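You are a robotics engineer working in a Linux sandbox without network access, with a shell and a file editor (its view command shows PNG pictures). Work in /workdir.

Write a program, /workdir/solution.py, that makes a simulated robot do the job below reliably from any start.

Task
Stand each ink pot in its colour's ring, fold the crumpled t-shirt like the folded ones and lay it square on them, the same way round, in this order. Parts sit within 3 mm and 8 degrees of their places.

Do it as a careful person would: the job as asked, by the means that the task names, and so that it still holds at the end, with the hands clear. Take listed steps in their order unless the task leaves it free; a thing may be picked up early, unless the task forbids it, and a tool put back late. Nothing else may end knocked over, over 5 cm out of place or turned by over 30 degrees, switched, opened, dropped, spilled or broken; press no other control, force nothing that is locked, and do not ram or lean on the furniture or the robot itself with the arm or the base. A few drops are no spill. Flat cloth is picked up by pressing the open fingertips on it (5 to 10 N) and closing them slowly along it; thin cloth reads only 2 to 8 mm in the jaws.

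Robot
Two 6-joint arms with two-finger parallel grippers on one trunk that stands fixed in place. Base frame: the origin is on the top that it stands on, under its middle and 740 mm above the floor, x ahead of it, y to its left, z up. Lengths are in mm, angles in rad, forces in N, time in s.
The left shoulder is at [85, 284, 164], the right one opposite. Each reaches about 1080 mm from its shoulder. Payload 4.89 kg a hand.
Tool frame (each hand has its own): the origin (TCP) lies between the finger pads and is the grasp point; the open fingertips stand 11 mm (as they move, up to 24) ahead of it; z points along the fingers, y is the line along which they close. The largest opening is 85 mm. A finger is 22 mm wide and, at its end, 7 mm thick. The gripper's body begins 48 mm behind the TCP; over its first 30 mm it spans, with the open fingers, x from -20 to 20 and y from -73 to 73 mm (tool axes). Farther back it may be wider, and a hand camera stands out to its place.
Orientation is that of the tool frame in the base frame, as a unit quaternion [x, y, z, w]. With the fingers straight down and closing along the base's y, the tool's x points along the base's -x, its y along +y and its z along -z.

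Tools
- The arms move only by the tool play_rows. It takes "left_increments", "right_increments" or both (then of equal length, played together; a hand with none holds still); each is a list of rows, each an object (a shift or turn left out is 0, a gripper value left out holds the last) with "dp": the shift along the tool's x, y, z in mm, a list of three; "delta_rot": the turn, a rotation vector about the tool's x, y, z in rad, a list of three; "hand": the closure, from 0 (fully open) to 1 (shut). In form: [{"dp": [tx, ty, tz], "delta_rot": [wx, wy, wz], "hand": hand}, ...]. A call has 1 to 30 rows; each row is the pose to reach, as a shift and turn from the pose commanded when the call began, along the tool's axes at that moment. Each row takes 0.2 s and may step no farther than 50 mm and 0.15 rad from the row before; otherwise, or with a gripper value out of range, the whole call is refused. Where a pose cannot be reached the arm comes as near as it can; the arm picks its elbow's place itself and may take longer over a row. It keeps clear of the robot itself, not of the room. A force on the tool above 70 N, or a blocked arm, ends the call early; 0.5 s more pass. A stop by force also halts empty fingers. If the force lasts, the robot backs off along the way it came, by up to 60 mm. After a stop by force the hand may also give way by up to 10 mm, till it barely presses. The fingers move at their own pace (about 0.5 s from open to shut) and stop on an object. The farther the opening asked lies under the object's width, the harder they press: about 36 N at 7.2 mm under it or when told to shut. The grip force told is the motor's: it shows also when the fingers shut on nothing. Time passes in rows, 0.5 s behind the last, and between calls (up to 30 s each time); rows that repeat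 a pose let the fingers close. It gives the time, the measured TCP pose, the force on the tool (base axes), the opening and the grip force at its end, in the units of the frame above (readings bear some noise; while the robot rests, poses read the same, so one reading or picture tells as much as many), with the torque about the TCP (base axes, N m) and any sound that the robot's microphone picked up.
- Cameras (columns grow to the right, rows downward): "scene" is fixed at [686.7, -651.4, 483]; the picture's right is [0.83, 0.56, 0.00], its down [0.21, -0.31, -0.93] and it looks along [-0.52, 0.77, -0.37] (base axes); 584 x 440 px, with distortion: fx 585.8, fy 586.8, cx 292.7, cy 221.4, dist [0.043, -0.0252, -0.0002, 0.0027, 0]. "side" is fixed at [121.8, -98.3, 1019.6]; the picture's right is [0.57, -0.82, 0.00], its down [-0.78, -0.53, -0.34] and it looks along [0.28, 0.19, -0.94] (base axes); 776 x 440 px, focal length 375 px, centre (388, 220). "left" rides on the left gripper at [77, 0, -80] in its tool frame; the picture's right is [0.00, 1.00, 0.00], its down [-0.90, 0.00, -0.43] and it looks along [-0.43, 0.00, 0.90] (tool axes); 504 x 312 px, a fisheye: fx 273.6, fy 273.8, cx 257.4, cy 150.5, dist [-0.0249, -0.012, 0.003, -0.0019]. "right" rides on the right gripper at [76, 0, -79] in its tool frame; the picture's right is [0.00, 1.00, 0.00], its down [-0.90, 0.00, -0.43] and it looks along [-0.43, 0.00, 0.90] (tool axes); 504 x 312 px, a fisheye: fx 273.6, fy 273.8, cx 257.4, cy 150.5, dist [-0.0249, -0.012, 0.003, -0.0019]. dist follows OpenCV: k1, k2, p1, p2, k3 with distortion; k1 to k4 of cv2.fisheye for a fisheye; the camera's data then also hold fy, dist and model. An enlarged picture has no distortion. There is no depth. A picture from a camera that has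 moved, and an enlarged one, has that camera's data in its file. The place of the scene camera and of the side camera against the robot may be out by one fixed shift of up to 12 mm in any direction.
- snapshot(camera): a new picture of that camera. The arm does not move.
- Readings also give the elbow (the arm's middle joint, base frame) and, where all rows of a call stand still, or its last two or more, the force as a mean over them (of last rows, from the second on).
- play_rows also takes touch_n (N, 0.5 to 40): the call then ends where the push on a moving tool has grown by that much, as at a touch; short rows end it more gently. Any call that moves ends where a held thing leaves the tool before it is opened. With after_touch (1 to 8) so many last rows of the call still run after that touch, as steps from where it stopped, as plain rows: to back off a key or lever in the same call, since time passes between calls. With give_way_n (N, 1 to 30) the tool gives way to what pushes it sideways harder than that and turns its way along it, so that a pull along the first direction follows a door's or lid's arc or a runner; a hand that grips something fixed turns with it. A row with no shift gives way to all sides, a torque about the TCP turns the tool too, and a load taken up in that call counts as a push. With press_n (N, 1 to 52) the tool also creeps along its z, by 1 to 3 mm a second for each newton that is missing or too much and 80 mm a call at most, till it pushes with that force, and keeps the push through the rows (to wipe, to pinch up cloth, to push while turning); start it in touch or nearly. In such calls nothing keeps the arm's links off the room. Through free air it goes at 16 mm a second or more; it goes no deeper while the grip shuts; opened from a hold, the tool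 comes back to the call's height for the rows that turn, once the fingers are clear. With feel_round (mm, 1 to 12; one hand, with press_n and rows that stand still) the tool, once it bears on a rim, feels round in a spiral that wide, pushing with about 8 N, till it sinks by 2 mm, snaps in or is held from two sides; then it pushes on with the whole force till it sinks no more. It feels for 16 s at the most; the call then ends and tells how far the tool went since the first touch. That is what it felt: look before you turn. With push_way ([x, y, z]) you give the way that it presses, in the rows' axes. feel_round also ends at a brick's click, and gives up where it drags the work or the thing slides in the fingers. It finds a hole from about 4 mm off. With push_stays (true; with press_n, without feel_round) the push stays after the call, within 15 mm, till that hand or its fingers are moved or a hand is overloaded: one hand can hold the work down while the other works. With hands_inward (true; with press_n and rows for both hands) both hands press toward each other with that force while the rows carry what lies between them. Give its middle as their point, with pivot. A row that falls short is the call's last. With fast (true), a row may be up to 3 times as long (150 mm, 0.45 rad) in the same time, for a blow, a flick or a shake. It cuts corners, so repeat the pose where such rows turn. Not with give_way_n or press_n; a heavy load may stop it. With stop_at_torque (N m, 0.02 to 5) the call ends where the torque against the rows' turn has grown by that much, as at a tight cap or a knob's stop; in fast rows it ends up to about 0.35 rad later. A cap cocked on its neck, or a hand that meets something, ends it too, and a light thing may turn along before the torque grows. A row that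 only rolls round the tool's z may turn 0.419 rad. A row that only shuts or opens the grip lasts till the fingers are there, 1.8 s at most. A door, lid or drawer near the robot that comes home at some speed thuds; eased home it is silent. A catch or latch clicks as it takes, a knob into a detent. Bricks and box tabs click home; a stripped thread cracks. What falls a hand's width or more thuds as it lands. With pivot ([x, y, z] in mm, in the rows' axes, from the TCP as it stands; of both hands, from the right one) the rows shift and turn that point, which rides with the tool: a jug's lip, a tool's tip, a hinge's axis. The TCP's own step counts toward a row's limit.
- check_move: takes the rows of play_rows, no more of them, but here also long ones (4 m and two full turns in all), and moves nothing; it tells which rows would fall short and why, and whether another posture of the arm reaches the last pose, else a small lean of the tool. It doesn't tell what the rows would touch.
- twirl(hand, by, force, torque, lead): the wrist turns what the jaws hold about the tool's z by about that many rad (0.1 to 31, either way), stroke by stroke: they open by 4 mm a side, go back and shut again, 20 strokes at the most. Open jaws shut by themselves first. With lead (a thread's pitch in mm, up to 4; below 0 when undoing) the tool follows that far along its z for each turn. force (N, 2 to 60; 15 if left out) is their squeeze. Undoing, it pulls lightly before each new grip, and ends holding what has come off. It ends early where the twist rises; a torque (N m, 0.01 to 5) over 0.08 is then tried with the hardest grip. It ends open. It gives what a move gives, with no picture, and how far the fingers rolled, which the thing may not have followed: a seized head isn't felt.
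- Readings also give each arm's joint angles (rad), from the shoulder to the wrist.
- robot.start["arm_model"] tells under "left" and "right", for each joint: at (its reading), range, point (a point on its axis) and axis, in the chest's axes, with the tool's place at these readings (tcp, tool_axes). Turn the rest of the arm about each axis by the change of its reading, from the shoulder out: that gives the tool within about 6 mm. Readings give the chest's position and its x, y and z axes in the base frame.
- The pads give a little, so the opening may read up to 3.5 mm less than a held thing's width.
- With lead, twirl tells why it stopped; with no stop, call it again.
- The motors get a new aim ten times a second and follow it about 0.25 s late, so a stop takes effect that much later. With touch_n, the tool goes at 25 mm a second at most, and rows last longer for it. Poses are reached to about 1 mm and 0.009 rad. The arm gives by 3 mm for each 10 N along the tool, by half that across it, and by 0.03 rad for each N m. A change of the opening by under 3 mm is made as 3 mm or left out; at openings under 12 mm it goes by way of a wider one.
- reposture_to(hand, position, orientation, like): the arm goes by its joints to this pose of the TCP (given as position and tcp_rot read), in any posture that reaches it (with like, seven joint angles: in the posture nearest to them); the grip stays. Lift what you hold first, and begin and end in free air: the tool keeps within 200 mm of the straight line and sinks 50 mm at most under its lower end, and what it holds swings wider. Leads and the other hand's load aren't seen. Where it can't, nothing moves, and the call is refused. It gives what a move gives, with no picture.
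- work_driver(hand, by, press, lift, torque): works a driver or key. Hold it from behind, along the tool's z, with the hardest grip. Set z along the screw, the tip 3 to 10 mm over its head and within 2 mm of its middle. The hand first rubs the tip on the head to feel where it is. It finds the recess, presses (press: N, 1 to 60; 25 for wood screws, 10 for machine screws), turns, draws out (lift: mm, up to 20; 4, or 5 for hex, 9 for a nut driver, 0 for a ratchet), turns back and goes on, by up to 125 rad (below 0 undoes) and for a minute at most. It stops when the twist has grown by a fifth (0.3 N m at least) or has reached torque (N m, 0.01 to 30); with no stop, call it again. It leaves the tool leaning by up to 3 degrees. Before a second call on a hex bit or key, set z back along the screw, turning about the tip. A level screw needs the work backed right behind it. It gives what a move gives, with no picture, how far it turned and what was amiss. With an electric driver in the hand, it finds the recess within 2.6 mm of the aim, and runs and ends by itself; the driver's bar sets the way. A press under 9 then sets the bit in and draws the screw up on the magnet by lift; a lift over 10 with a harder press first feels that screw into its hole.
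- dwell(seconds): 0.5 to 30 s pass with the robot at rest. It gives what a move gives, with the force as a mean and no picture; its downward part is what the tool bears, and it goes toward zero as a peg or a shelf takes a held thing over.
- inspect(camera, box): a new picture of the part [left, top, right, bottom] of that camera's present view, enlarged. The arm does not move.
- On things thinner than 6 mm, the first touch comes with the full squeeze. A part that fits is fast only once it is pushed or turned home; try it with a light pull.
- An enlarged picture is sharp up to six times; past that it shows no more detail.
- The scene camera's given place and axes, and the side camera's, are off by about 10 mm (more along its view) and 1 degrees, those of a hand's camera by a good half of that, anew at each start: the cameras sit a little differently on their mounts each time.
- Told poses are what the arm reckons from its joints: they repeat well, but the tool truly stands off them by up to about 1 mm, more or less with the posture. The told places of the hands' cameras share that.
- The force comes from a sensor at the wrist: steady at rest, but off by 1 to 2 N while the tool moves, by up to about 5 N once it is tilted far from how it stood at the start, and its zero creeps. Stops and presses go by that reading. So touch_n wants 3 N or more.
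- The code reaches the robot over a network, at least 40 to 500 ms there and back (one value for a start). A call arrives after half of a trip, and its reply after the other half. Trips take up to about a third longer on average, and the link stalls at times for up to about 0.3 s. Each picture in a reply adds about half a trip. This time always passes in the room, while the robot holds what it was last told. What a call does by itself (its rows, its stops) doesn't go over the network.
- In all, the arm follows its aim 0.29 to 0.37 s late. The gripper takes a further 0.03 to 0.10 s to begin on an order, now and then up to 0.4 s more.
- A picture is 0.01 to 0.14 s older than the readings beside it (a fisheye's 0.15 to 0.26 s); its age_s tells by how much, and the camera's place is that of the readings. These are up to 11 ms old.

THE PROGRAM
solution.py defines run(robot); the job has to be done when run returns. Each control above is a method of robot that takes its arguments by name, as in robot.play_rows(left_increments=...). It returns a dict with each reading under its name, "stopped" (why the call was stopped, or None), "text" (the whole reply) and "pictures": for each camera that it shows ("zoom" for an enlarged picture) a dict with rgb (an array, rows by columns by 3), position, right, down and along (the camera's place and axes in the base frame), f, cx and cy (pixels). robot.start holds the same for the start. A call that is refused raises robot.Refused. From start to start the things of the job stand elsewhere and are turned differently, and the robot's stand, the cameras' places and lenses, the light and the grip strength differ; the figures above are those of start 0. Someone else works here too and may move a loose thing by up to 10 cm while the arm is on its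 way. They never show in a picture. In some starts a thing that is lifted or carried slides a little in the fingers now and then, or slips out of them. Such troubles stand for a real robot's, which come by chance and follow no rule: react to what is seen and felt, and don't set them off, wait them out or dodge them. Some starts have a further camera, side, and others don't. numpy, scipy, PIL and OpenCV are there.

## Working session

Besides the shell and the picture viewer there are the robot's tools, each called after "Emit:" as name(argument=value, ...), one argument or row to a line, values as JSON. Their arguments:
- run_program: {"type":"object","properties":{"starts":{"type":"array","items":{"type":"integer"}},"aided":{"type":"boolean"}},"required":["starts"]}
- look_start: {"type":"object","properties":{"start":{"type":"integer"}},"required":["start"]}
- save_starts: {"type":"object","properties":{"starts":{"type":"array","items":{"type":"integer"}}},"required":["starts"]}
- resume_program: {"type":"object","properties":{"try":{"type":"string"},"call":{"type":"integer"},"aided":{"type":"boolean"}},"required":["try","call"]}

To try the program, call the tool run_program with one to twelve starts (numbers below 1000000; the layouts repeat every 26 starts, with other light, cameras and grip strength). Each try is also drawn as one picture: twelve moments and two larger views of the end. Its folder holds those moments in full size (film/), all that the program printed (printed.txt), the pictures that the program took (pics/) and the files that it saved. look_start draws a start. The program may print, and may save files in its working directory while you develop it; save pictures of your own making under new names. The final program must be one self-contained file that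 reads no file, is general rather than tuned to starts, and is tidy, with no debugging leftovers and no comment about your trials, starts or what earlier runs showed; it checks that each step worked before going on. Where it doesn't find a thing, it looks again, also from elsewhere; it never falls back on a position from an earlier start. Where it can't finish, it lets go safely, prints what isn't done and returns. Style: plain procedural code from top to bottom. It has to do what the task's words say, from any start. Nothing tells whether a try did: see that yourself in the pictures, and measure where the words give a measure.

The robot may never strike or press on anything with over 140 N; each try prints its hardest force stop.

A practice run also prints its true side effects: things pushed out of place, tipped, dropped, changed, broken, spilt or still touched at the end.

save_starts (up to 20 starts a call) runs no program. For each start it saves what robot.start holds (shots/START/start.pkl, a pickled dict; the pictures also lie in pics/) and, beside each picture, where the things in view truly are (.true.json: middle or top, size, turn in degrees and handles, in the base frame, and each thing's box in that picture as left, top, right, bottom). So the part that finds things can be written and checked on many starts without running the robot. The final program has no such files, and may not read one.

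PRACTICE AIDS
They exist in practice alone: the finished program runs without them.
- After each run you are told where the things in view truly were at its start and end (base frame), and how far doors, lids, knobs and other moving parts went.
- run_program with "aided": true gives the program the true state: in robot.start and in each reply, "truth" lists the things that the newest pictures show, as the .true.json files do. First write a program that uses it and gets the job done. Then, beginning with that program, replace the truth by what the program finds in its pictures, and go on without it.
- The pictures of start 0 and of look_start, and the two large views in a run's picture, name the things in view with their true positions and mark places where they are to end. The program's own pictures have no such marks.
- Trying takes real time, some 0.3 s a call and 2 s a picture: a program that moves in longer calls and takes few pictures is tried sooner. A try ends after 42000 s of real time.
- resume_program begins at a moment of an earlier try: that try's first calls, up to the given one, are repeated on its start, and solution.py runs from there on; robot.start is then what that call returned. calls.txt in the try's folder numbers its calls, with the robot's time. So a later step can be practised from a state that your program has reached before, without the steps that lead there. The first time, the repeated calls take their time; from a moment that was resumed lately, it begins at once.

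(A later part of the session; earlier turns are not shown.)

```bash
cd /workdir; sed -n 1,250p src/50_pots.py
```

```text
# ---------------------------------------------------------------- the rack and the ink pots

RINGS, PITCH, RING, RACK_TOP = 5, 54., 24., 19.
POT_TOP, CAP, POT_RADIUS, SEAT = 49., 15.3, 16., 5.       # SEAT: how much higher a pot stands in its ring
POT_OPENING, GRIP_HEIGHT, CARRY_HEIGHT, LOOK_HEIGHT = 48., 42., 112., 125.
STANDING, LYING, ON_RACK = range(3)  # how a pot may be found, the likeliest first
PALE, VIVID = 0.3, 0.55              # strengths of colour: wood passes for a pale orange, but not for a vivid one


def ring_places(rack):
    return place(rack, PITCH * (np.arange(RINGS) - (RINGS - 1) / 2), 0)[:, :2]


def find_rings(picture, rack, reach):
    """Ring number -> middle, for the rings that show well near where they are thought to be."""
    fits = [fit_round(picture, ring, [(RING, RACK_TOP)], reach) for ring in ring_places(rack)]
    return {k: middle for k, (middle, share) in enumerate(fits) if share > 0.6}


def rack_through(rings, rack):
    """The rack's frame that best fits these rings; one ring only shifts it."""
    found, expected = np.array(list(rings.values())), ring_places(rack)[list(rings)]
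    turn = 0. if len(rings) < 2 else wrap(heading(np.polyfit(list(rings), found, 1)[0]) - rack[2])
    return frame(found.mean(0) + spin(UP, turn)[:2, :2] @ (rack[:2] - expected.mean(0)), rack[2] + turn)


def calibrate(hand, sights, anchors):
    """Find how the hand's camera sits on its mount from pictures of the rings. sights: (picture, ring number -> middle);
    anchors: where the other hand found the rings. Returns the rings."""
    seen = [(picture, list(rings), project(picture, [at(middle, RACK_TOP) for middle in rings.values()])) for picture, rings in sights]
    known = sorted({k for _, numbers, _ in seen for k in numbers})

    def spots(mount):
        return [dict(zip(numbers, on_plane(mounted(picture, mount), pixels, RACK_TOP)[:, :2])) for picture, numbers, pixels in seen]

    def middles(views):
        return {k: np.mean([view[k] for view in views if k in view], 0) for k in known}

    def misses(mount):
        views = spots(mount)
        mean = middles(views)
        return np.concatenate([view[k] - mean[k] for view in views for k in view] + [0.2 * (mean[k] - anchors[k]) for k in mean if k in anchors]
                              + [0.4 * mount / MOUNT_PLAY])

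    fit = optimize.least_squares(misses, STATE['mount'][hand], loss='soft_l1', f_scale=0.7)
    log('mount', hand, fit.x[:3], fit.x[3:] * 10, 'rms x10', 10 * np.std(fit.fun[:-6]), [len(numbers) for _, numbers, _ in seen])  # DEV
    STATE['mount'][hand] = fit.x
    return middles(spots(fit.x))


def study_rack(hand, rack, anchors):
    """Look at the rings from three sides, which places them and shows how the camera sits. Returns the rings and the pictures."""
    tag('rack' + hand[0])  # DEV
    sights = []
    for turn, ranges in ((0, (400, 500, 600)), (70, (220, 320, 450, 580)), (-70, (220, 320, 450, 580)), (35, (300, 450)), (-35, (300, 450))):
        views = [viewpoint(hand, rack, outward(hand, rack) + turn, away, 12) for away in ranges]
        views = [view for cost, view in views if cost < 90]
        if len(sights) == 3 or not views:
            continue
        travel_alone(hand, views[0], opening=OPENING)
        picture = take(hand)
        rings = find_rings(picture, rack, 18)
        if len(rings) > 2:
            sights.append((picture, rings))
            rack = rack if anchors else rack_through(rings, rack)
    if len(sights) < (1 if anchors else 2):
        return {}, []
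    return calibrate(hand, sights, anchors), [mounted(picture, STATE['mount'][hand]) for picture, _ in sights]


def hues(picture, rgb):
    """The colours in part of a picture, as steps away from grey. Also tells what is darker than the top."""
    all_tints, all_lights = tints(picture['rgb'])
    bare = bare_mask(all_tints, picture['clear'] > 0)
    bare = bare if bare.any() else ~bare
    tint, light = tints(rgb, 0.7)
    return tint - np.median(all_tints[bare], 0) - [0.2, 0.1], light < np.median(all_lights[bare]) - 0.25


def ring_colour(pictures, ring):
    """The ring's hue as a unit vector, or zeros for black. Glare pales a colour, but leaves it bright."""
    offsets = np.arange(-30., 31)
    band = abs(np.hypot(offsets[:, None], offsets) - (RING - 3)) < 1
    views = [(picture, *plan_view(picture, frame(ring, 0), offsets, offsets, RACK_TOP)) for picture in pictures]
    samples = np.vstack([np.c_[hues(picture, rgb)[0][band & seen], rgb[band & seen].max(1)] for picture, rgb, seen in views] + [np.zeros(3)])
    colour = samples[:, :2].mean(0)
    return unit(colour) * (np.linalg.norm(colour) > 0.5 or np.median(samples[:, 2]) > 180)


def coloured(picture, colour, middle, offsets, z, vivid):
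    """Where the picture, laid onto the level z about `middle`, shows this colour, and where it shows anything."""
    rgb, seen = plan_view(picture, frame(middle, 0), offsets, offsets, z)
    hue, dark = hues(picture, rgb)
    strength = np.linalg.norm(hue, axis=2)
    off = wrap(heading(hue.T).T - heading(colour))                     # shade turns a hue one way only: orange toward red
    return seen & ((-16 < off) & (off < 38) & (strength > vivid) if colour.any() else dark & (strength < 0.16)), seen


def on_rack(points):
    return outside(points, STATE['rack'], RACK_HALF) < 8


def search_grid(near, reach, fallen):
    """Offsets from a place, the points that they lead to, and at which of those a pot can be."""
    offsets = np.arange(-reach - 20., reach + 20, 2)
    grid = place(frame(near, 0), offsets[:, None], offsets[None])[..., :2]
    return offsets, grid, (on_rack(grid) == fallen) & (on_table(grid) > -10) & (np.linalg.norm(grid, axis=2) > 60)


def fit_pot(picture, guess, fallen):
    """Where the pot near `guess` stands, and how well its outline agrees: above 0 if well enough. A fallen one may lean."""
    middle, agreed = fit_round(picture, guess, [(CAP, POT_TOP + 12 * fallen), (POT_RADIUS, 12 * fallen)], 9)
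    return middle, agreed - (0.2 if fallen else 0.58)


def find_pot(picture, colour, near, reach, fallen=False):
    """Where a pot of this colour stands within `reach` of a place, or None: on the table, or `fallen` onto the rack."""
    offsets, grid, possible = search_grid(near, reach, fallen)
    best = 0, None
    for vivid in (VIVID, PALE) if colour.any() and not fallen else (VIVID,):
        like = coloured(picture, colour, near, offsets, POT_TOP + 12 * fallen, vivid)[0]
        labels, _ = ndimage.label(possible & (cv2.filter2D(like.astype(np.float32), -1, disc(6) / disc(6).sum()) > 0.8))
        for k in 1 + np.argsort(-np.bincount(labels.ravel())[1:])[:5]:
            # The cap is the end of the patch that lies farthest from the camera, or lies just beyond it where glare has bleached it.
            patch = grid[labels == k]
            away = np.linalg.norm(patch - picture['position'][:2], axis=1)
            end = patch[away > away.max() - 10].mean(0)
            for beyond in (0, 24):
                middle, agreed = fit_pot(picture, end + beyond * unit(end - picture['position'][:2]), fallen)
                if agreed - beyond / 480 > best[0] and on_rack(middle) == fallen:
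                    best = agreed, middle
                if best[0] > 0.32:
                    return best[1]
        if best[0] > 0.17:
            break
    return best[1]


def find_lying(pictures, colour):
    """The middle of the patch of this colour that is most like a pot on its side in size, or None."""
    offsets, grid, possible = search_grid(STATE['rack'], 480, False)
    best = 0.7, None
    for picture in pictures:
        like, seen = coloured(picture, colour, STATE['rack'], offsets, POT_RADIUS, VIVID)
        labels, _ = ndimage.label(closed(opened(like & possible, 2), 7))           # the label parts the colour in two
        for k in 1 + np.argsort(-np.bincount(labels.ravel())[1:])[:5]:
            middle, sides, _ = cv2.minAreaRect(grid[labels == k].astype(np.float32))
            unlike = abs(np.log(np.add(sorted(sides), 2) / [2 * POT_RADIUS, POT_TOP])).sum()
            if unlike < best[0]:
                best = unlike, np.array(middle)
    log('lying', best[1], 'unlike x100', 100 * best[0])  # DEV
    return best[1]


def fit_lying(picture, guess):
    """The frame of the pot that lies near `guess`, with u toward its cap, or None. The cap is the narrower end."""
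    steps = colour_steps(picture, guess, POT_RADIUS, 65.)
    marks = np.array([(u, side * POT_RADIUS, side * 90) for side in (1, -1) for u in np.arange(-21, 22, 2)]
                     + [(side * POT_TOP / 2, v, 90 - side * 90) for side in (1, -1) for v in np.arange(-12, 13, 3)])
    places = place(frame(guess, 0), *np.meshgrid(*[np.arange(-24, 25)] * 2))[..., :2].reshape(-1, 2)
    best = -1, None
    for angle in range(0, 180, 4):
        outline = place(frame((0, 0), angle), marks[:, 0], marks[:, 1])[:, :2]
        scores = np.minimum(steps(places[:, None] + outline, direction(angle + marks[:, 2]), 2.), 3.).mean(1)
        if scores.max() > best[0]:
            best = scores.max(), frame(places[scores.argmax()], angle)
    F = best[1]
    edge, clear = nearest_edges(steps, place(F, marks[:, 0], marks[:, 1])[:, :2], direction(F[2] + marks[:, 2]))
    widths = edge[:22] + edge[22:44]
    log('  lies', F, 'score x10', 10 * best[0], 'agree', 100 * np.mean((abs(edge) < 2) & (clear > 0.3)), 'widths x10', np.round(10 * widths))  # DEV
    if np.mean((abs(edge) < 2) & (clear > 0.3)) < 0.65:
        return None
    return frame(F, F[2] + 180 * (np.median(widths[:6]) < np.median(widths[-6:])))


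def stands_in_ring(picture, colour, ring):
    """Whether a cap of this colour shows over the ring, in a picture taken from the side. The paler it is, the surer its outline must be."""
    offsets = np.arange(-24., 25)
    shows = []
    for vivid in (VIVID, PALE):
        like, seen = coloured(picture, colour, ring, offsets, POT_TOP + SEAT, vivid)
        cap = seen & (np.hypot(offsets[:, None], offsets) < CAP - 3)
        shows.append(cap.sum() > 100 and like[cap].mean() > 0.55)
        log('  in ring?', 100 * like[cap].sum() / max(cap.sum(), 1))  # DEV
    return shows[0] or fit_round(picture, ring, [(CAP, POT_TOP + SEAT)], 3)[1] > (0.62 if shows[1] else 0.75)


def over_ring(ring, R):
    """The pose from which the camera sees the ring past the pot in the hand."""
    return at(ring - 85 * max(R[2, 0], 0) * unit(R[:2, 0]), LOOK_HEIGHT + 10), R


def finger_cost(spot, yaw, pitch, opening, neighbours):
    """How cramped the open fingers are between the neighbours."""
    fingers = [frame(spot[:2] + side * (opening / 2 + 7) * direction(yaw + 90), yaw) for side in (1, -1)]
    gap = min((outside(neighbours[:, :2], F, [11 + abs(pitch) / 3, 7]) - neighbours[:, 2]).min() for F in fingers)
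    return max(18 - gap, 0) ** 2 / 3


def plan_pot(pot, ring, neighbours, hands):
    """The cost, the hand, and its rotations at the pot and at the ring, that leave most room to the fingers and the arm.
    There is no rotation at the ring for a pot that is first stood on a free spot: one that is hard to get at, or may lean."""
    options = []
    yaws = np.arange(0, 360, 10)
    at_ring = STATE['rack'][2] + np.array([0, 20, -20, 40, -40, 180, 160, 200, 140, 220])
    for hand in hands:
        for pitch in (0, 18, -18, -32, -45, -56):
            costs = []
            for spot, turns in ((pot, yaws), (ring, at_ring)):
                R = np.array([down(yaw, pitch) for yaw in turns])
                stops = [[at(spot, z)] * len(R) for z in (GRIP_HEIGHT, LOOK_HEIGHT)] + [[over_ring(ring, r)[0] for r in R]] * (spot is ring)
                room = np.min([room_alone(hand, np.array(p), R) for p in stops], axis=0)
                costs.append(crowding(room) + abs(wrap(turns - outward(hand, spot))) ** 2 / 1500 + abs(pitch) + 12 * (hand != hands[0]))
            costs[0] += [finger_cost(pot, yaw, pitch, POT_OPENING, neighbours) for yaw in yaws]
            total = costs[0][:, None] + costs[1] + abs(wrap(yaws[:, None] - at_ring)) / 20 + abs(wrap(2 * (at_ring - at_ring[0]))) / 10
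            i, j = np.unravel_index(total.argmin(), total.shape)
            options.append((costs[0].min() + 200, hand, down(yaws[costs[0].argmin()], pitch), None))
            if not on_rack(pot):
                options.append((total.min(), hand, down(yaws[i], pitch), down(at_ring[j], pitch)))
    log('pot plan', [(o[0], o[1][0], np.degrees(np.arcsin(o[2][2, 0])), o[3] is not None) for o in sorted(options, key=lambda o: o[0])[:3]])  # DEV
    return min(options, key=lambda option: option[0])


def plan_lying(F, neighbours, hands):
    """The cost, the hand, its pose at a lying pot, the pot's width there, and the pitch at which to put the pot down.
    A quarter turn in pitch stands it up; where there is no room for that, it is first laid on a free spot."""
    grips = [(0, -45, 90), (0, -58, 90), (180, 45, -90), (180, 32, -90)] + [(turn, pitch, 0) for turn in (0, 90, 180, 270) for pitch in (0, -32, -50)]
    options = []
    for hand in hands:
        for turn, pitch, righting in grips:
            p, R = tip_pose(place(F, -10. * bool(righting), 0, 3.), down(F[2] + turn, pitch))
            size = POT_TOP if turn % 180 else 2 * POT_RADIUS
            room = room_alone(hand, [p, at(p, LOOK_HEIGHT)], [R, R]).min()
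            cost = crowding(room) + finger_cost(p, F[2] + turn, pitch, size + 16, neighbours) + (0 if righting else 90 + abs(pitch))
            options.append((cost, hand, (p, R), size, pitch + righting))
    return min(options, key=lambda option: option[0])


def neighbours_of(k, pots, heap):
    """What the fingers must keep off near pot k, as x, y and radius."""
    others = [at(pot, POT_RADIUS) for n, pot in pots.items() if n != k and pot is not None]
    if on_rack(pots[k]):
        rack = [at(ring, POT_RADIUS) for ring in ring_places(STATE['rack']) if distance(ring, pots[k]) > RING]
    else:
        rack = place(STATE['rack'], *np.meshgrid(np.arange(-130, 131, 20), (-22, 22)), 4.).reshape(-1, 3)
    return np.vstack([rack, np.c_[heap, np.full(len(heap), 4.)]] + others)
```

```bash
cd /workdir; sed -n 251,500p src/50_pots.py
```

```text
def search_pots(hands, colours, wanted, tried):
    """Look about the rack for these pots, from place after place. Returns the likeliest sighting of each: ring number -> (posture, place).
    A sighting counts for less each time that it has been tried in vain."""
    tag('search')  # DEV
    sightings, pictures = {k: [] for k in wanted}, []

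    def note(k, posture, spot):
        if spot is not None:
            sightings[k].append((posture + 3 * sum((n, how) == (k, posture) and distance(there, spot) < 30 for n, how, there in tried), posture, spot))

    for u, v in ((0, 0), (0, 170), (0, -170), (-170, 100), (170, 100), (-170, -100), (170, -100)):
        if not wanted:
            break
        target = place(STATE['rack'], u, v)
        cost, view, hand = min(((*viewpoint(hand, target, outward(hand, target), 400, 12), hand) for hand in hands), key=lambda o: o[0])
        if cost < 90:
            travel_alone(hand, view, opening=OPENING)
            pictures.append(take(hand))
            for k in wanted:
                note(k, STANDING, find_pot(pictures[-1], colours[k], target, 350))
            wanted = [k for k in wanted if all(doubt for doubt, _, _ in sightings[k])]
    for k in wanted:
        note(k, LYING, find_lying(pictures, colours[k]))
        for picture in pictures[:3]:
            note(k, ON_RACK, find_pot(picture, colours[k], STATE['rack'], 170, True))
    return {k: min(found, key=lambda sighting: sighting[0])[1:] for k, found in sightings.items() if found}


def pick_pot(k, hands, colours, pots, heap):
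    """Close in on pot k, looking again on the way, and grip it. Returns the hand and its rotation for the ring, or None."""
    tag('pot')  # DEV
    cost, hand, R, R_ring = plan_pot(pots[k], ring_places(STATE['rack'])[k], neighbours_of(k, pots, heap), hands)
    if cost > 500:
        raise GiveUp('an ink pot is out of reach')
    fallen = bool(on_rack(pots[k]))
    grip = GRIP_HEIGHT + 10 * fallen
    opening = POT_OPENING + 14 * fallen
    travel_alone(hand, (at(pots[k], LOOK_HEIGHT + 20 * fallen), R), CARRY_HEIGHT, opening)
    for height in (grip + 40 + 10 * fallen, grip):
        picture, expected = take(hand), pots[k]
        picture['clear'] = finger_mask(picture, width(hand))           # this close, the pot is in front of the rest of the robot
        middle, agreed = fit_pot(picture, expected, fallen) if height == grip else (None, 0)
        pots[k] = middle if agreed > 0.15 else find_pot(picture, colours[k], expected, 130, fallen)
        log('pot', k, pots[k], 'truth', dev_pot(pots[k]))  # DEV
        if pots[k] is None or distance(pots[k], expected) > 15:
            move({hand: [(at(pose(hand)[0], LOOK_HEIGHT), R)]})
            return None
        over, there = (at(pots[k], pose(hand)[0][2]), R), (at(pots[k], height), R)
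        why = move({hand: [over, there, there]}, 30) if height > grip else move({hand: [over, there]}, 14, touch_n=6)
        if why:
            break
    if not why:
        jaws([hand], 0)
    if why or abs(width(hand) - 2 * POT_RADIUS) > 3.5 + 5 * fallen:
        leave_pot(hand)
        pots[k] = None
        return None
    return hand, R_ring


def holds_pot(hand):
    return width(hand) > POT_RADIUS


def carry(hand, goal):
    travel({hand: goal, other_hand(hand): rest_pose(other_hand(hand))}, CARRY_HEIGHT, slowness=2)


def leave_pot(hand):
    """Open the fingers, if they are shut, and lift them clear."""
    p, R = pose(hand)
    shut = STATE['reading'][hand + '_finger_force'] > 5
    move({hand: [(p, R), (at(p, max(p[2], LOOK_HEIGHT)), R)]}, openings={hand: max(POT_OPENING, width(hand) + 16 * shut)})


def load(hand):
    """The force (N) and the torque (N mm) on the tool."""
    return np.array([STATE['reading'][hand + '_force'], 1000 * np.array(STATE['reading'][hand + '_torque'])])


def lower_into(hand, aim, R):
    """Lower the held pot till it bears. Where that is on the rim, step away from the side that bears it. Returns whether it went in."""
    seated, free, lift = GRIP_HEIGHT + SEAT, load(hand), 0
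    for _ in range(8):
        move({hand: [(at(aim, pose(hand)[0][2] + lift), R), (at(aim, seated - 8), R)]}, 14, touch_n=6)
        p = pose(hand)[0]
        if not holds_pot(hand) or not 8 < p[2] - seated < 26:
            return holds_pot(hand) and p[2] - seated <= 8
        play({hand: [(p - 4 * UP, R)] * 3})
        force, torque = load(hand) - free
        log('   bears', force, torque, 'at', (np.cross(UP, torque) - GRIP_HEIGHT * force)[:2] / max(force[2], 1))  # DEV
        lift = 7 * (force[2] > 3)                                      # a pot that no longer bears has slid past the rim
        aim = aim - 1.3 * unit((np.cross(UP, torque) - GRIP_HEIGHT * force)[:2]) if lift else pose(hand)[0][:2]
    return False


def seat_pot(hand, k, colour, R):
    """Carry the held pot to ring k and lower it in. Returns whether it went in; the fingers stay shut."""
    tag('ring')  # DEV
    for _ in range(3):
        ring = ring_places(STATE['rack'])[k]
        carry(hand, over_ring(ring, R))
        if not holds_pot(hand):
            return False
        picture = take(hand)
        ring, agreed = fit_round(picture, ring, [(RING, RACK_TOP)], 6)
        log('ring', k, ring, 'expected', ring_places(STATE['rack'])[k], 'colour off x10', 10 * np.linalg.norm(ring_colour([picture], ring) - colour))  # DEV
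        if agreed > 0.5 and np.linalg.norm(ring_colour([picture], ring) - colour) < 0.7:
            STATE['rack'] = rack_through({k: ring}, STATE['rack'])
            ring = ring + dev_offset(k)  # DEV
            return holds_pot(hand) and lower_into(hand, ring, R)
        refind_rack(hand)
    return False


def refind_rack(hand):
    """The rack is not where it was: find it from higher up."""
    tag('rack')  # DEV
    old = STATE['rack']
    carry(hand, viewpoint(hand, old, outward(hand, old), 420, 15)[1])
    picture = take(hand)
    bare, seen, _ = overview([picture])
    rack = find_rack(ndimage.binary_fill_holes(closed(seen & ~bare & (on_table(MAP) > 12), 3)), bare)
    for guess in [old] if rack is None else [frame(rack, old[2] + wrap(2 * (rack[2] - old[2])) / 2), old]:
        rings = find_rings(picture, guess, 16)
        if rings:
            STATE['rack'] = rack_through(rings, guess)
            return


def put_pot_down(hand, neighbours, pitch):
    """Put the held pot on a free spot beside the rack, with the fingers at this pitch. Returns the spot."""
    p, R = pose(hand)
    spots = place(STATE['rack'], *np.meshgrid(np.arange(-200, 201, 25), (-180, -150, -120, -90, 90, 120, 150, 180)), 30.).reshape(-1, 3)
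    gaps = (np.linalg.norm(spots[:, None, :2] - neighbours[:, :2], axis=2) - neighbours[:, 2]).min(1)
    options = []
    for turn in range(-90, 91, 30):
        turned = np.tile(down(heading(R[:, 1]) - 90 + turn, pitch), (len(spots), 1, 1))
        room = np.min([room_alone(hand, spots, turned), room_alone(hand, spots + 82 * UP, turned), gaps - 35, on_table(spots) - 60], axis=0)
        cost = crowding(room) + np.linalg.norm(spots - p, axis=1) / 10 + abs(turn) / 10
        options.append((cost.min(), spots[cost.argmin()], turned[0]))
    _, spot, R = min(options, key=lambda option: option[0])
    carry(hand, (at(spot, CARRY_HEIGHT), R))
    if holds_pot(hand):
        move({hand: [(at(spot, 16), R)]}, 14, touch_n=5)
    return spot[:2]


def right_pot(near, hands, neighbours):
    """Look straight down at a pot that lies on its side, take it, and put it down on a free spot, upright if the grip allows."""
    tag('lying')  # DEV
    cost, view, hand = min(((*viewpoint(hand, near, outward(hand, near) + turn, 240), hand) for hand in hands for turn in (0, 60, -60)), key=lambda o: o[0])
    if cost > 90:
        return
    travel_alone(hand, view, opening=OPENING)
    picture = take(hand)
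    column, row = project(picture, at(near, POT_RADIUS))
    F = fit_lying(take(hand, [int(column - 80), int(row - 70), int(column + 80), int(row + 70)]), near)
    if F is None:
        return
    cost, hand, (p, R), size, pitch = plan_lying(F, neighbours, hands)
    log('lying plan', F, cost, hand, heading(R[:, 1]) - 90 - F[2], np.degrees(np.arcsin(R[2, 0])), size, pitch)  # DEV
    if cost > 400:
        raise GiveUp('an ink pot has fallen over out of reach')
    travel_alone(hand, (at(p, CARRY_HEIGHT), R), CARRY_HEIGHT, size + 16)
    if move({hand: [(p, R)]}, 14, touch_n=6) is None:
        jaws([hand], 0)
        if abs(width(hand) - size) < 3.5:
            put_pot_down(hand, neighbours, pitch)
    leave_pot(hand)


def check_pots(hands, colours):
    """The numbers of the rings in which the right pot is seen to stand."""
    tag('check')  # DEV
    standing = set()
    for side in (1, -1):
        target = place(STATE['rack'], 0, side * 200)
        cost, view, hand = min(((*viewpoint(hand, target, STATE['rack'][2] + turn, 360, 9), hand) for hand in hands for turn in (0, 180)), key=lambda o: o[0])
        if cost < 90 and len(standing) < RINGS:
            travel_alone(hand, view, opening=OPENING)
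            picture = take(hand)
            standing |= {k for k, ring in enumerate(ring_places(STATE['rack'])) if stands_in_ring(picture, colours[k], ring)}
    return standing


def move_pots(hands, colours, pots, heap):
    """Bring these pots (ring number -> place, or None) to their rings."""
    tried, postures = [], dict.fromkeys(pots, STANDING)
    for _ in range(3 * len(pots) + 5):
        for k, sighting in search_pots(hands, colours, [k for k in pots if pots[k] is None], tried).items():
            postures[k], pots[k] = sighting
        pots = {k: pot for k, pot in pots.items() if pot is not None}
        if not pots:
            return
        # Fallen pots come first, then those with most room about them.
        k = max(pots, key=lambda k: 400 * (postures[k] != STANDING) - 200 * (sum(n == k for n, _, _ in tried) // 2)
                + min([distance(pots[k], pots[n]) for n in pots if n != k] + [200]))
        tried.append((k, postures[k], pots[k]))
        log('TRY', k, postures[k], pots[k])  # DEV
        standing = [pots.get(n, ring) for n, ring in enumerate(ring_places(STATE['rack'])) if n != k]
        STATE['blocks'] = [(STATE['rack'], RACK_HALF, RACK_TOP)] + [(frame(pot, 0), 12., POT_TOP + SEAT) for pot in standing]
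        if postures[k] == LYING:
            right_pot(pots[k], hands, neighbours_of(k, pots, heap))
            pots[k] = None
            continue
        grip = pick_pot(k, hands, colours, pots, heap)
        if grip is None:
            continue
        hand, R = grip
        if R is not None and seat_pot(hand, k, colours[k], R):
            del pots[k]
        else:
            spot = put_pot_down(hand, neighbours_of(k, pots, heap), np.degrees(np.arcsin(pose(hand)[1][2, 0]))) if holds_pot(hand) else None
            postures[k], pots[k] = STANDING, spot if holds_pot(hand) else None
        leave_pot(hand)


def stand_pots(pictures, rack, heap):
    """Stand each pot in the ring of its colour."""
    hands, anchors, close = [], {}, []
    for hand in sorted(HANDS, key=lambda hand: distance(rack, FOOT[hand])):
        rings, views = study_rack(hand, rack, anchors)
        if rings and not anchors:
            anchors, rack = rings, rack_through(rings, rack)
        hands, close = hands + [hand] * (len(views) > 1), close + views
    if not anchors:
        raise GiveUp('the rings of the rack were not found')
    STATE.update(rack=rack, calibrated=hands)
    colours = [ring_colour(close, ring) for ring in ring_places(rack)]
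    pots = dict.fromkeys(range(RINGS))
    for picture in close + [mounted(picture, STATE['mount'][picture['hand']]) for picture in pictures]:
        pots.update({k: find_pot(picture, colours[k], rack, 400) for k in pots if pots[k] is None})
    log('colours x10', [10 * c for c in colours], 'pots', pots)  # DEV
    if dev_skip('pots'): return  # DEV
    dev_topple(hands, colours, pots, heap)  # DEV
    for _ in range(2):
        move_pots(hands, colours, pots, heap)
        pots = dict.fromkeys(set(range(RINGS)) - check_pots(hands, colours))
        if not pots:
            return
    raise GiveUp(f'{len(pots)} of the ink pots could not be stood in their rings')
```

```bash
cd /workdir; cat src/60_cloth.py src/70_tracks.py
```

```text
# ---------------------------------------------------------------- seeing cloth

PIXEL = 1.5                          # mm, in the views from above that outlines are taken from
LENGTH, BODY, CUFF = 430., 157., 110.    # the shirt's length and half width, and how far below the collar the cuffs begin


def cloth_patch(pictures, middle, z, keep_off=()):
    """The patch of cloth about `middle`, put together from these pictures: its points, its outline (anticlockwise),
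    how vivid it is at each point, and the share of the outline that was in plain view. None if there is no cloth."""
    offsets = np.arange(-340, 340, PIXEL)
    grid = place(frame(middle, 0), offsets[:, None], offsets[None])[..., :2]
    free = np.all([on_table(grid) > -5] + [outside(grid, F, half) > 6 for F, half in keep_off], axis=0)
    cloth, known, vivid = np.zeros(free.shape, bool), np.zeros(free.shape, bool), np.zeros(free.shape)
    for picture in pictures:
        rgb, seen = plan_view(picture, frame(middle, 0), offsets, offsets, z)
        new = ndimage.binary_erosion(seen, iterations=3) & ~known
        cloth[new] = cloth_mask(rgb, seen & free, PIXEL)[new]
        vivid[new] = np.linalg.norm(tints(rgb)[0] - [0.04, -0.07], axis=2)[new]
        known |= new
    labels, count = ndimage.label(ndimage.binary_fill_holes(cloth))
    if not count:
        return None
    mask = labels == 1 + np.argmax(ndimage.sum(np.exp(-(offsets[:, None] ** 2 + offsets ** 2) / 150 ** 2), labels, range(1, count + 1)))
    j, i = max(cv2.findContours(mask.astype(np.uint8), cv2.RETR_EXTERNAL, cv2.CHAIN_APPROX_NONE)[0], key=len)[:, 0].T
    outline = grid[i, j]
    turning = cv2.contourArea(outline.astype(np.float32), True)
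    return {'points': grid[mask], 'outline': outline[::1 if turning > 0 else -1], 'vivid': vivid[mask],
            'plain': ndimage.binary_erosion(known, iterations=3)[i, j].mean(), 'area': mask.sum() * PIXEL ** 2}


def find_sleeves(outline):
    """The sleeves are the lobes at both ends of the longest stretch of outline without a notch, which is the shoulder line.
    Returns a pinch (x, y, closing) on the left and on the right one, as seen from the shoulders; or None."""
    hull = np.sort(cv2.convexHull(outline.astype(np.float32), returnPoints=False)[:, 0])
    notches = []
    for a, b in zip(hull, np.r_[hull[1:], hull[0] + len(outline)]):
        stretch = outline[np.arange(a, b + 1) % len(outline)]
        depths = local(frame(stretch[0], heading(stretch[-1] - stretch[0])), stretch)[:, 1]
        if depths.max() > 20:
            notches.append((a, b))
    if len(notches) < 2:
        return None
    before, after = max(zip(notches, notches[1:] + notches[:1]), key=lambda pair: (pair[1][0] - pair[0][1]) % len(outline))
    shoulders = np.roll(outline, -before[1], 0)[:(after[0] - before[1]) % len(outline) + 1]
    pinches = []
    for line, inward in ((shoulders, 90), (shoulders[::-1], -90)):
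        # The pinch goes across the sleeve's upper edge, a little short of the corner of the cuff.
        near = line[:np.argmax(np.linalg.norm(line - line[0], axis=1) > 90) + 1]
        corner = np.argmax(near @ direction(heading(near[-1] - near[len(near) // 2]) - 1.45 * inward))
        upper = line[corner:][np.linalg.norm(line[corner:] - line[corner], axis=1) < 42]
        across = heading(upper[-1] - upper[0]) + inward
        pinches.append(np.r_[upper.mean(0) + 15 * direction(across), across])
    return pinches


def find_pile(patch):
    """The pile's frame, with u toward the collar, and its half sides."""
    middle, sides, angle = cv2.minAreaRect(patch['outline'].astype(np.float32))
    F, half = frame(middle, angle + 90 * (sides[1] > sides[0])), np.array([max(sides), min(sides)]) / 2
    q = local(F, patch['points'])
    # The neck is scooped out of the collar end, and the print lies toward the other.
    scoops = [(side * q[abs(abs(q[:, 1]) - 55) < 15, 0]).max() - (side * q[abs(q[:, 1]) < 15, 0]).max() for side in (1, -1)]
    printed = (patch['vivid'] > 0.35) & (abs(q) < half - 20).all(1)
    votes = (scoops[0] - scoops[1]) / 8 - (q[printed, 0].mean() / 25 if printed.sum() > 100 else 0)
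    log('pile', F, 2 * half, 'scoops', scoops, 'votes x10', 10 * votes)  # DEV
    return frame(F, F[2] + 180 * (votes < 0)), half


def print_area(patch):
    """How much of the print on the shirt's front shows, in square mm."""
    return (patch['vivid'] > 0.35).sum() * PIXEL ** 2


def look_at_cloth(middle, axis, radius, z=4., keep_off=None, hands=HANDS):
    """Look down on the cloth within `radius` of a place, from further sides while part of its outline is hidden. Returns its patch."""
    height, lead = max(2.15 * radius, 380), 8
    views = [(*viewpoint(hand, middle, axis + turn, height, lead), hand) for hand in hands for turn in (0, 90, 180, 270)]
    views = [(cost + 12 * (hand != 'left') + abs(wrap(heading(-view[1][:, 0]) - outward(hand, middle))) / 15, view, hand) for cost, view, hand in views]
    pictures, patch = [], None
    for cost, view, hand in sorted(views, key=lambda option: option[0])[:3]:
        if cost > 130 or patch is not None and patch['plain'] > 0.97:
            break
        travel_alone(hand, view, opening=OPENING)
        lens = STATE['robot'].start['pictures'][hand]
        column, row, half = lens['cx'], lens['cy'] - lens['f'] * np.radians(lead), 1.1 * lens['f'] * np.arctan(radius / height)
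        box = np.clip([column - half, row - half, column + half, row + half], 0, lens['rgb'].shape[1::-1] * 2)
        pictures.append(take(hand, None if pictures else [int(edge) for edge in box]))
        patch = cloth_patch(pictures, middle, z, [block[:2] for block in STATE['blocks']] if keep_off is None else keep_off)
        log('look', hand, cost, patch and (patch['area'] / 100, 100 * patch['plain'])); true_shirt(); dev_outline(pictures[0], patch, z)  # DEV
    if patch is None:
        raise GiveUp('the cloth is not to be seen')
    return dict(patch, picture=pictures[0])


def match_camera(hand, heap):
    """Find how a camera that saw too little of the rack sits on its mount: it has to see the heap's outline where the other one does."""
    tag('match')  # DEV
    anchor, patch = [look_at_cloth(heap, outward(h, heap), 210, 8., hands=[h]) for h in (other_hand(hand), hand)]
    nearest = spatial.cKDTree(anchor['outline']).query
    pixels = project(patch['picture'], np.c_[patch['outline'], np.full(len(patch['outline']), 8.)][::5])

    def misses(mount):
        return np.r_[0.15 * nearest(on_plane(mounted(patch['picture'], mount), pixels, 8.)[:, :2])[0], 0.4 * mount / MOUNT_PLAY]

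    fit = optimize.least_squares(misses, np.zeros(6), loss='soft_l1', f_scale=0.4, diff_step=0.05, x_scale=MOUNT_PLAY)
    log('match', fit.x[:3], 10 * fit.x[3:], 'median miss x10', 10 * np.median(fit.fun[:-6]) / 0.15)  # DEV
    if (abs(fit.x) < 3 * MOUNT_PLAY).all():
        STATE['mount'][hand] = fit.x


def extent(q, axis, at_, band=3.):
    """The least and greatest coordinate along `axis` of the points whose other coordinate is near `at_`."""
    off = abs(q[:, 1 - axis] - at_)
    near = q[off <= max(band, off.min()), axis]
    return np.array([near.min(), near.max()])


def edge_at(q, axis, end, stations):
    """Where the low (0) or high (1) edge along `axis` lies, over these stations of the other coordinate."""
    return float(np.median([extent(q, axis, station)[end] for station in stations]))


def hem_corners(patch, F):
    """The left and the right corner of the hem, which lies toward low u."""
    q = local(F, patch['outline'])
    corners = [q[np.argmax(side * q[:, 1] - 1.2 * q[:, 0])] for side in (1, -1)]
    q = local(F, patch['points'])
    # A corner may be rounded or tucked in: go by the edges that meet in it.
    return [place(F, edge_at(q, 0, 0, v - side * np.arange(8, 26, 4)), edge_at(q, 1, (side + 1) // 2, u + np.arange(8, 26, 4)))[:2]
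            for side, (u, v) in zip((1, -1), corners)]


def collar_tips(q):
    """The two points, left and right of the neck, at which the shirt reaches farthest along u."""
    halves = [q[side * q[:, 1] >= min(10, (side * q[:, 1]).max())] for side in (1, -1)]
    return np.array([half[half[:, 0] > half[:, 0].max() - 5].mean(0) + [2, 0] for half in halves])


def shirt_frame(patch, F):
    """The frame of a shirt that lies at full length, roughly as F: u toward the collar, the origin between its tips.
    Also returns the u of the hem."""
    for _ in range(2):
        q = local(F, patch['points'])
        hem, tips = edge_at(q, 0, 0, np.arange(-60, 61, 20)), collar_tips(q)
        collar = tips.mean(0)
        stations = hem + np.arange(40, 221, 20)
        edges = np.array([extent(q, 1, u) for u in stations])
        lopsided = 1.4 * BODY < np.median(np.diff(edges)) < 1.85 * BODY             # only the left side is folded in: go by the right
        middles = edges[:, 0] + BODY + 3 if lopsided else edges.mean(1)
        trust = 0.1 + 2 * (80 < tips[0, 1] - tips[1, 1] < 150)
        slope, offset = np.polyfit(np.r_[stations, collar[0]], np.r_[middles, collar[1]], 1, w=[1] * len(stations) + [trust])
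        F = frame(place(F, collar[0], offset + slope * collar[0]), F[2] + np.degrees(np.arctan(slope)))
    log('frame', F, 'hem', hem - collar[0], 'tips', tips, 'edges', [extent(q, 1, u) for u in collar[0] - np.array([40, 100, 200, 300, 390])])  # DEV
    return F, hem - collar[0]


def side_holds(patch, F, side, line):
    """Where to take what lies beyond `line` on one side of the shirt, as u and the edge's distance from the middle: toward the hem and
    toward the cuff, or in one place if it is too short for both hands."""
    q = local(F, patch['points']) * [1, side]
    flap = q[q[:, 1] > min(line + 16, q[:, 1].max() - 10)]
    stations = [flap[:, 0].min() + 20, min(flap[:, 0].max() - 15, -CUFF)]
    holds = [(u, extent(q, 1, u, 7)[1]) for u in stations]
    if stations[1] - stations[0] > 170 and min(edge for _, edge in holds) > line + 12:
        return holds
    return [(flap[flap[:, 1] > flap[:, 1].max() - 8, 0].mean(), flap[:, 1].max() - 2)]


def has_moved(hand, patch, spot):
    """Whether the cloth about this spot now lies otherwise than its patch says, as the hand's camera sees it from close by."""
    offsets = np.arange(-90, 90, PIXEL)
    rgb, seen = plan_view(take(hand), frame(spot, 0), offsets, offsets, 5.)
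    cells = np.round((patch['points'] - spot[:2] + 90) / PIXEL).astype(int)
    was = np.zeros(seen.shape, bool)
    was[tuple(cells[((cells >= 0) & (cells < len(offsets))).all(1)].T)] = True
    grid = place(frame(spot, 0), offsets[:, None], offsets[None])
    seen &= np.all([on_table(grid) > 0] + [outside(grid, F, half) > top for F, half, top in STATE['blocks']], axis=0)
    near = ndimage.binary_erosion(seen, iterations=4) & (np.hypot(offsets[:, None], offsets) < 60)
    differs = opened(near & (cloth_mask(rgb, seen, PIXEL) != closed(was, 1)), 9 / PIXEL)
    log('   moved?', differs.sum() * PIXEL ** 2, 'of', near.sum() * PIXEL ** 2)  # DEV
    return differs.sum() > 0.2 * near.sum()


# ---------------------------------------------------------------- the fingertips' tracks, and where there is room for them

HEM, SLEEVE = 137., 203.             # half the spans at which the shirt is held by its hem and by its sleeves
TAPER = 13.                          # each side is folded this much farther in at the hem than at the chest
HOLD = 72.                           # a folded shirt is held this far to each side of its middle, just inside its folds
IDLE_HEIGHT = 130.                   # a hand whose track begins this high takes no part
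PAY_OUT = 50.                        # the last leg of a fold, along which the open jaws lay the edge flat
# Waypoints (u, z). The shirt is swung so that its hem lands first; it is laid more slowly once it hangs from the hem.
SWING = [(110, 376), (0, 366), (-115, 346), (-115, 276), (-65, 191), (-5, 116), (55, 56), (100, 21), (120, 12)]
SWUNG_HEM = -140.
LAY = [(70, 455), (255, 440), (265, 425), (185, 385), (-5, 195), (-195, 14)]


def abreast(F, waypoints, half, closing):
    """Waypoints (u, z) for two hands side by side, their fingers closing at this angle to u."""
    return [[np.r_[place(F, u, side * half, z), F[2] + closing] for side in (1, -1)] for u, z in waypoints]


def weave(pairs, spacing=90.):
    """Two tracks through pairs of waypoints, with further ones where the pair goes far or turns much."""
    pairs = np.array(pairs, float)
    middles, halves = pairs[:, :, :3].mean(1), (pairs[:, 0, :3] - pairs[:, 1, :3]) / 2
    turns = np.unwrap(np.degrees(np.arctan2(halves[:, 1], halves[:, 0])), period=360)
    twists = np.unwrap(pairs[:, :, 3] - turns[:, None], period=180, axis=0)
    states = np.c_[middles, np.hypot(halves[:, 0], halves[:, 1]), halves[:, 2], turns, twists]
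    filled = [states[0]]
    for a, b in zip(states, states[1:]):
        count = int(np.ceil(max(np.linalg.norm(b[:3] - a[:3]) / spacing, abs(b[5] - a[5]) / 20, 0.1)))
        filled += [a + (b - a) * (n + 1) / count for n in range(count)]
    return [[np.r_[s[:3] + side * at(s[3] * direction(s[5]), s[4]), s[5] + s[6 + k]] for s in filled] for k, side in enumerate((1, -1))]


def frame_between(left, right):
    return frame((np.asarray(left)[:2] + right[:2]) / 2, heading(np.asarray(left)[:2] - right[:2]) - 90)


def sleeve_tracks(pinches, F):
    """Lift by the sleeves, spread them, and swing the shirt down onto F."""
    start = frame_between(*pinches)
    pairs = [[np.r_[x, y, z, closing] for x, y, closing in pinches] for z in (0.5, 45)]
    return weave(pairs + abreast(start, [(20, 150)], 160, 90) + abreast(start, [(0, 360)], SLEEVE - 25, 90) + abreast(F, SWING, SLEEVE, 90))


def hem_tracks(corners, F):
    """Lift by the corners of the hem till the shirt hangs free, and lay it flat on F."""
    start = frame_between(*corners)
    half = distance(*corners) / 2 - 15
    return weave(abreast(start, [(14, 0.5)], half, 0) + abreast(start, [(20, 60)], (half + HEM) / 2, 0)
                 + abreast(start, [(20, 200), (40, 330), (80, 450)], HEM, 0) + abreast(F, LAY, HEM, 0))


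def side_tracks(F, side, holds, line):
    """Fold one side over at `line` from the middle, and farther in toward the hem, which is to end up hidden under the chest.
    holds: (u, distance of the edge from the middle) for each hand that takes part."""
    tracks = []
    for u, edge in holds:
        reach = max(edge - line - 28 + np.interp(u, [-LENGTH + 20, -CUFF], [TAPER, 0]), 26)      # the closing fingers draw the shirt toward them
        arch = [(1, 0.5), (0.6, 0.5 * reach + 8), (0, 0.8 * reach + 10), (-0.6, 0.5 * reach + 14), (-0.95, 14), (-0.95 - 25 / reach, 18)]
        tracks.append([np.r_[place(F, u, side * (edge - 14 - (1 - share) * reach), z), F[2] + 90] for share, z in arch])
    if len(holds) == 1:
        tracks.append([np.r_[place(F, u - 280 * np.sign(u + LENGTH / 2), side * line, IDLE_HEIGHT), F[2] + 90]] * len(arch))
    return tracks


def half_tracks(F, holds, length):
    """Fold the hem up onto the shoulders, so that this length is left. holds: (u, v) of the hem's edge at the left and the right hand."""
    crease, tracks = -length - 10, []                           # the closing fingers draw the shirt toward them
    for hem, v in holds:
        reach = crease - hem - 16
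        arch = [(1, -1.5), (0.7, 0.45 * reach + 10), (0, 0.85 * reach + 10), (-0.7, 0.45 * reach + 25), (-0.95, 28), (-0.95 - PAY_OUT / reach, 28)]
        tracks.append([np.r_[place(F, crease - share * reach, v, z), F[2]] for share, z in arch])
    return weave(list(zip(*tracks)))


def packet_tracks(F, pile, half, top):
    """Lift the folded shirt by its fold, at the origin of F, and lay it on the pile so that its underside comes on top.
    It goes by way of the pile's middle, which keeps it off the arm's shoulder."""
    hang = 2 * half[0] - 20
    lift = [(17, 3), (20, 60), (40, 170), (70, top + hang + 45)]
    lay = [(0, top + hang + 45), (half[0] + 18, top + hang + 45), (half[0] + 16, top + hang + 2), (half[0] - 20, top + hang - 25),
           (37 - half[0], top + 26), (37 - half[0] - PAY_OUT, top + 32)]
    return weave(abreast(F, lift, HOLD, 0) + abreast(frame(pile, pile[2] + 180), [(-u, z) for u, z in lay], HOLD, 0))


def free_frames(lies, sweeps):
    """Frames all over the top at which the points `lies` (u, half width) are on it, and nothing stands in the rectangles `sweeps`
    (u from, u to, half width). Each comes with a cost for the margin that it lacks."""
    obstacles = [at(centre, radius) for centre, radius in ((FOOT['left'], 80), (FOOT['right'], 80), ((0, 0), 60), ((-80, 0), 45))]
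    for F, half, _ in STATE['blocks']:
        obstacles += list(place(F, *np.meshgrid(*[np.linspace(-h, h, 6) for h in half]), 10.).reshape(-1, 3))
    obstacles = np.array(obstacles)
    grid = place(BASE, *np.meshgrid(np.arange(100, 800, 15), np.arange(-400, 601, 15))).reshape(-1, 3)[:, :2]
    frames = []
    for angle in range(-180, 180, 10):
        corners = np.array([place(frame((0, 0), angle), u, side * half)[:2] for u, half in lies for side in (1, -1)])
        margins = [on_table(grid[:, None] + corners).min(1)]
        for low, high, half in sweeps:
            swept = frame((low + high) / 2 * direction(angle), angle)
            margins.append((outside(obstacles[:, :2] - grid[:, None], swept, [(high - low) / 2, half]) - obstacles[:, 2]).min(1))
        frames += [(crowding(margin).sum(), frame(xy, angle)) for xy, margin in zip(grid, np.transpose(margins)) if margin.min() > 0]
    return frames


def strain(tracks):
    """A rough measure of how ill two tracks suit the arms."""
    tracks = np.array(tracks)[:, ::2, :2]
    costs = []
    for hands in (HANDS, HANDS[::-1]):
        spans = np.linalg.norm(tracks - [[FOOT[hand][:2]] for hand in hands], axis=2)
        apart = (tracks[0] - tracks[1]) @ unit(FOOT[hands[0]][:2] - FOOT[hands[1]][:2])
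        costs.append(np.mean(np.maximum(spans - 700, 0) ** 2 + 3 * np.maximum(370 - spans, 0) ** 2) + np.mean(np.maximum(60 - apart, 0) ** 2))
    return min(costs) + 3 * np.mean(np.maximum(260 - np.linalg.norm(tracks, axis=2), 0) ** 2)


def best_frame(frames, steps, tries):
    """The frame at which the arms can best follow all the tracks that steps(frame) gives: first among frames that lie well apart,
    then among the neighbours of the few best."""
    rated = []

    def apart(F, other):
        return distance(F, other) + 2.5 * abs(wrap(F[2] - other[2]))

    def rate(options, count, spacing, slack):
        count += len(rated)
        for total, F in options:
            if len(rated) < count and all(apart(F, other) > spacing for _, other in rated):
                limit = min([cost for cost, _ in rated] + [1e9]) + slack
                for tracks in steps(F):
                    total += 2 * len(tracks[0]) + plan_grips(tracks, 12, limit - total)[0] if total < limit else 0
                rated.append((total if total < min(limit, 1e8) else np.inf, F))
                log('   frame', F, rated[-1][0])  # DEV
        rated.sort(key=lambda option: option[0])

    rate(sorted(frames, key=lambda option: 20 * option[0] + sum(strain(tracks) for tracks in steps(option[1]))), tries, 50, 250)
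    if not rated or rated[0][0] == np.inf:
        raise GiveUp('there is no place where both arms can work the t-shirt and bring it to the pile')
    seeds = []
    for cost, F in rated:
        seeds += [F] * bool(cost < np.inf and all(apart(F, other) > 130 for other in seeds))
    for seed in seeds[:3]:
        rate(sorted(frames, key=lambda option: apart(option[1], seed)), tries // 4, 20, 0)
    rate(sorted(frames, key=lambda option: apart(option[1], rated[0][1])), tries // 3, 10, 0)
    log('BEST', rated[0], 'of', len(frames))  # DEV
    return rated[0][1]


def choose_places(pinches, pile, half, top):
    """Where to swing the shirt down, and where to lay it flat for folding."""
    def hem_of(F, u):
        return [place(F, u, side * (HEM + 15))[:2] for side in (1, -1)]

    def folding(F):
        holds = [(20 - LENGTH / 2, BODY - 5), (LENGTH / 2 - CUFF, BODY + 35)]
        return ([side_tracks(F, side, holds, half[1]) for side in (1, -1)]
                + [half_tracks(frame(place(F, LENGTH / 2, 0), F[2]), [(-LENGTH - 8, HOLD - 6), (-LENGTH - 8, 6 - HOLD)], 2 * half[0]),
                   packet_tracks(F, pile, half, top), hem_tracks(hem_of(F, SWUNG_HEM), F)])

    end = LENGTH / 2
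    frames = free_frames([(-end, BODY + 10), (end - 90, SLEEVE - 12), (end, 70)], [(-end - 15, end + 55, BODY + 20), (30, end + 30, SLEEVE + 15)])
    flat = best_frame(frames, folding, 48)
    frames = free_frames([(SWUNG_HEM - 20, BODY + 10), (130, SLEEVE - 10)], [(SWUNG_HEM - 50, 160, BODY + 25), (30, 160, SLEEVE + 20)])
    frames = [(cost, F) for cost, F in frames if abs(wrap(F[2] - flat[2])) < 100]
    return best_frame(frames, lambda F: [sleeve_tracks(pinches, F), hem_tracks(hem_of(F, SWUNG_HEM), flat)], 24), flat
```

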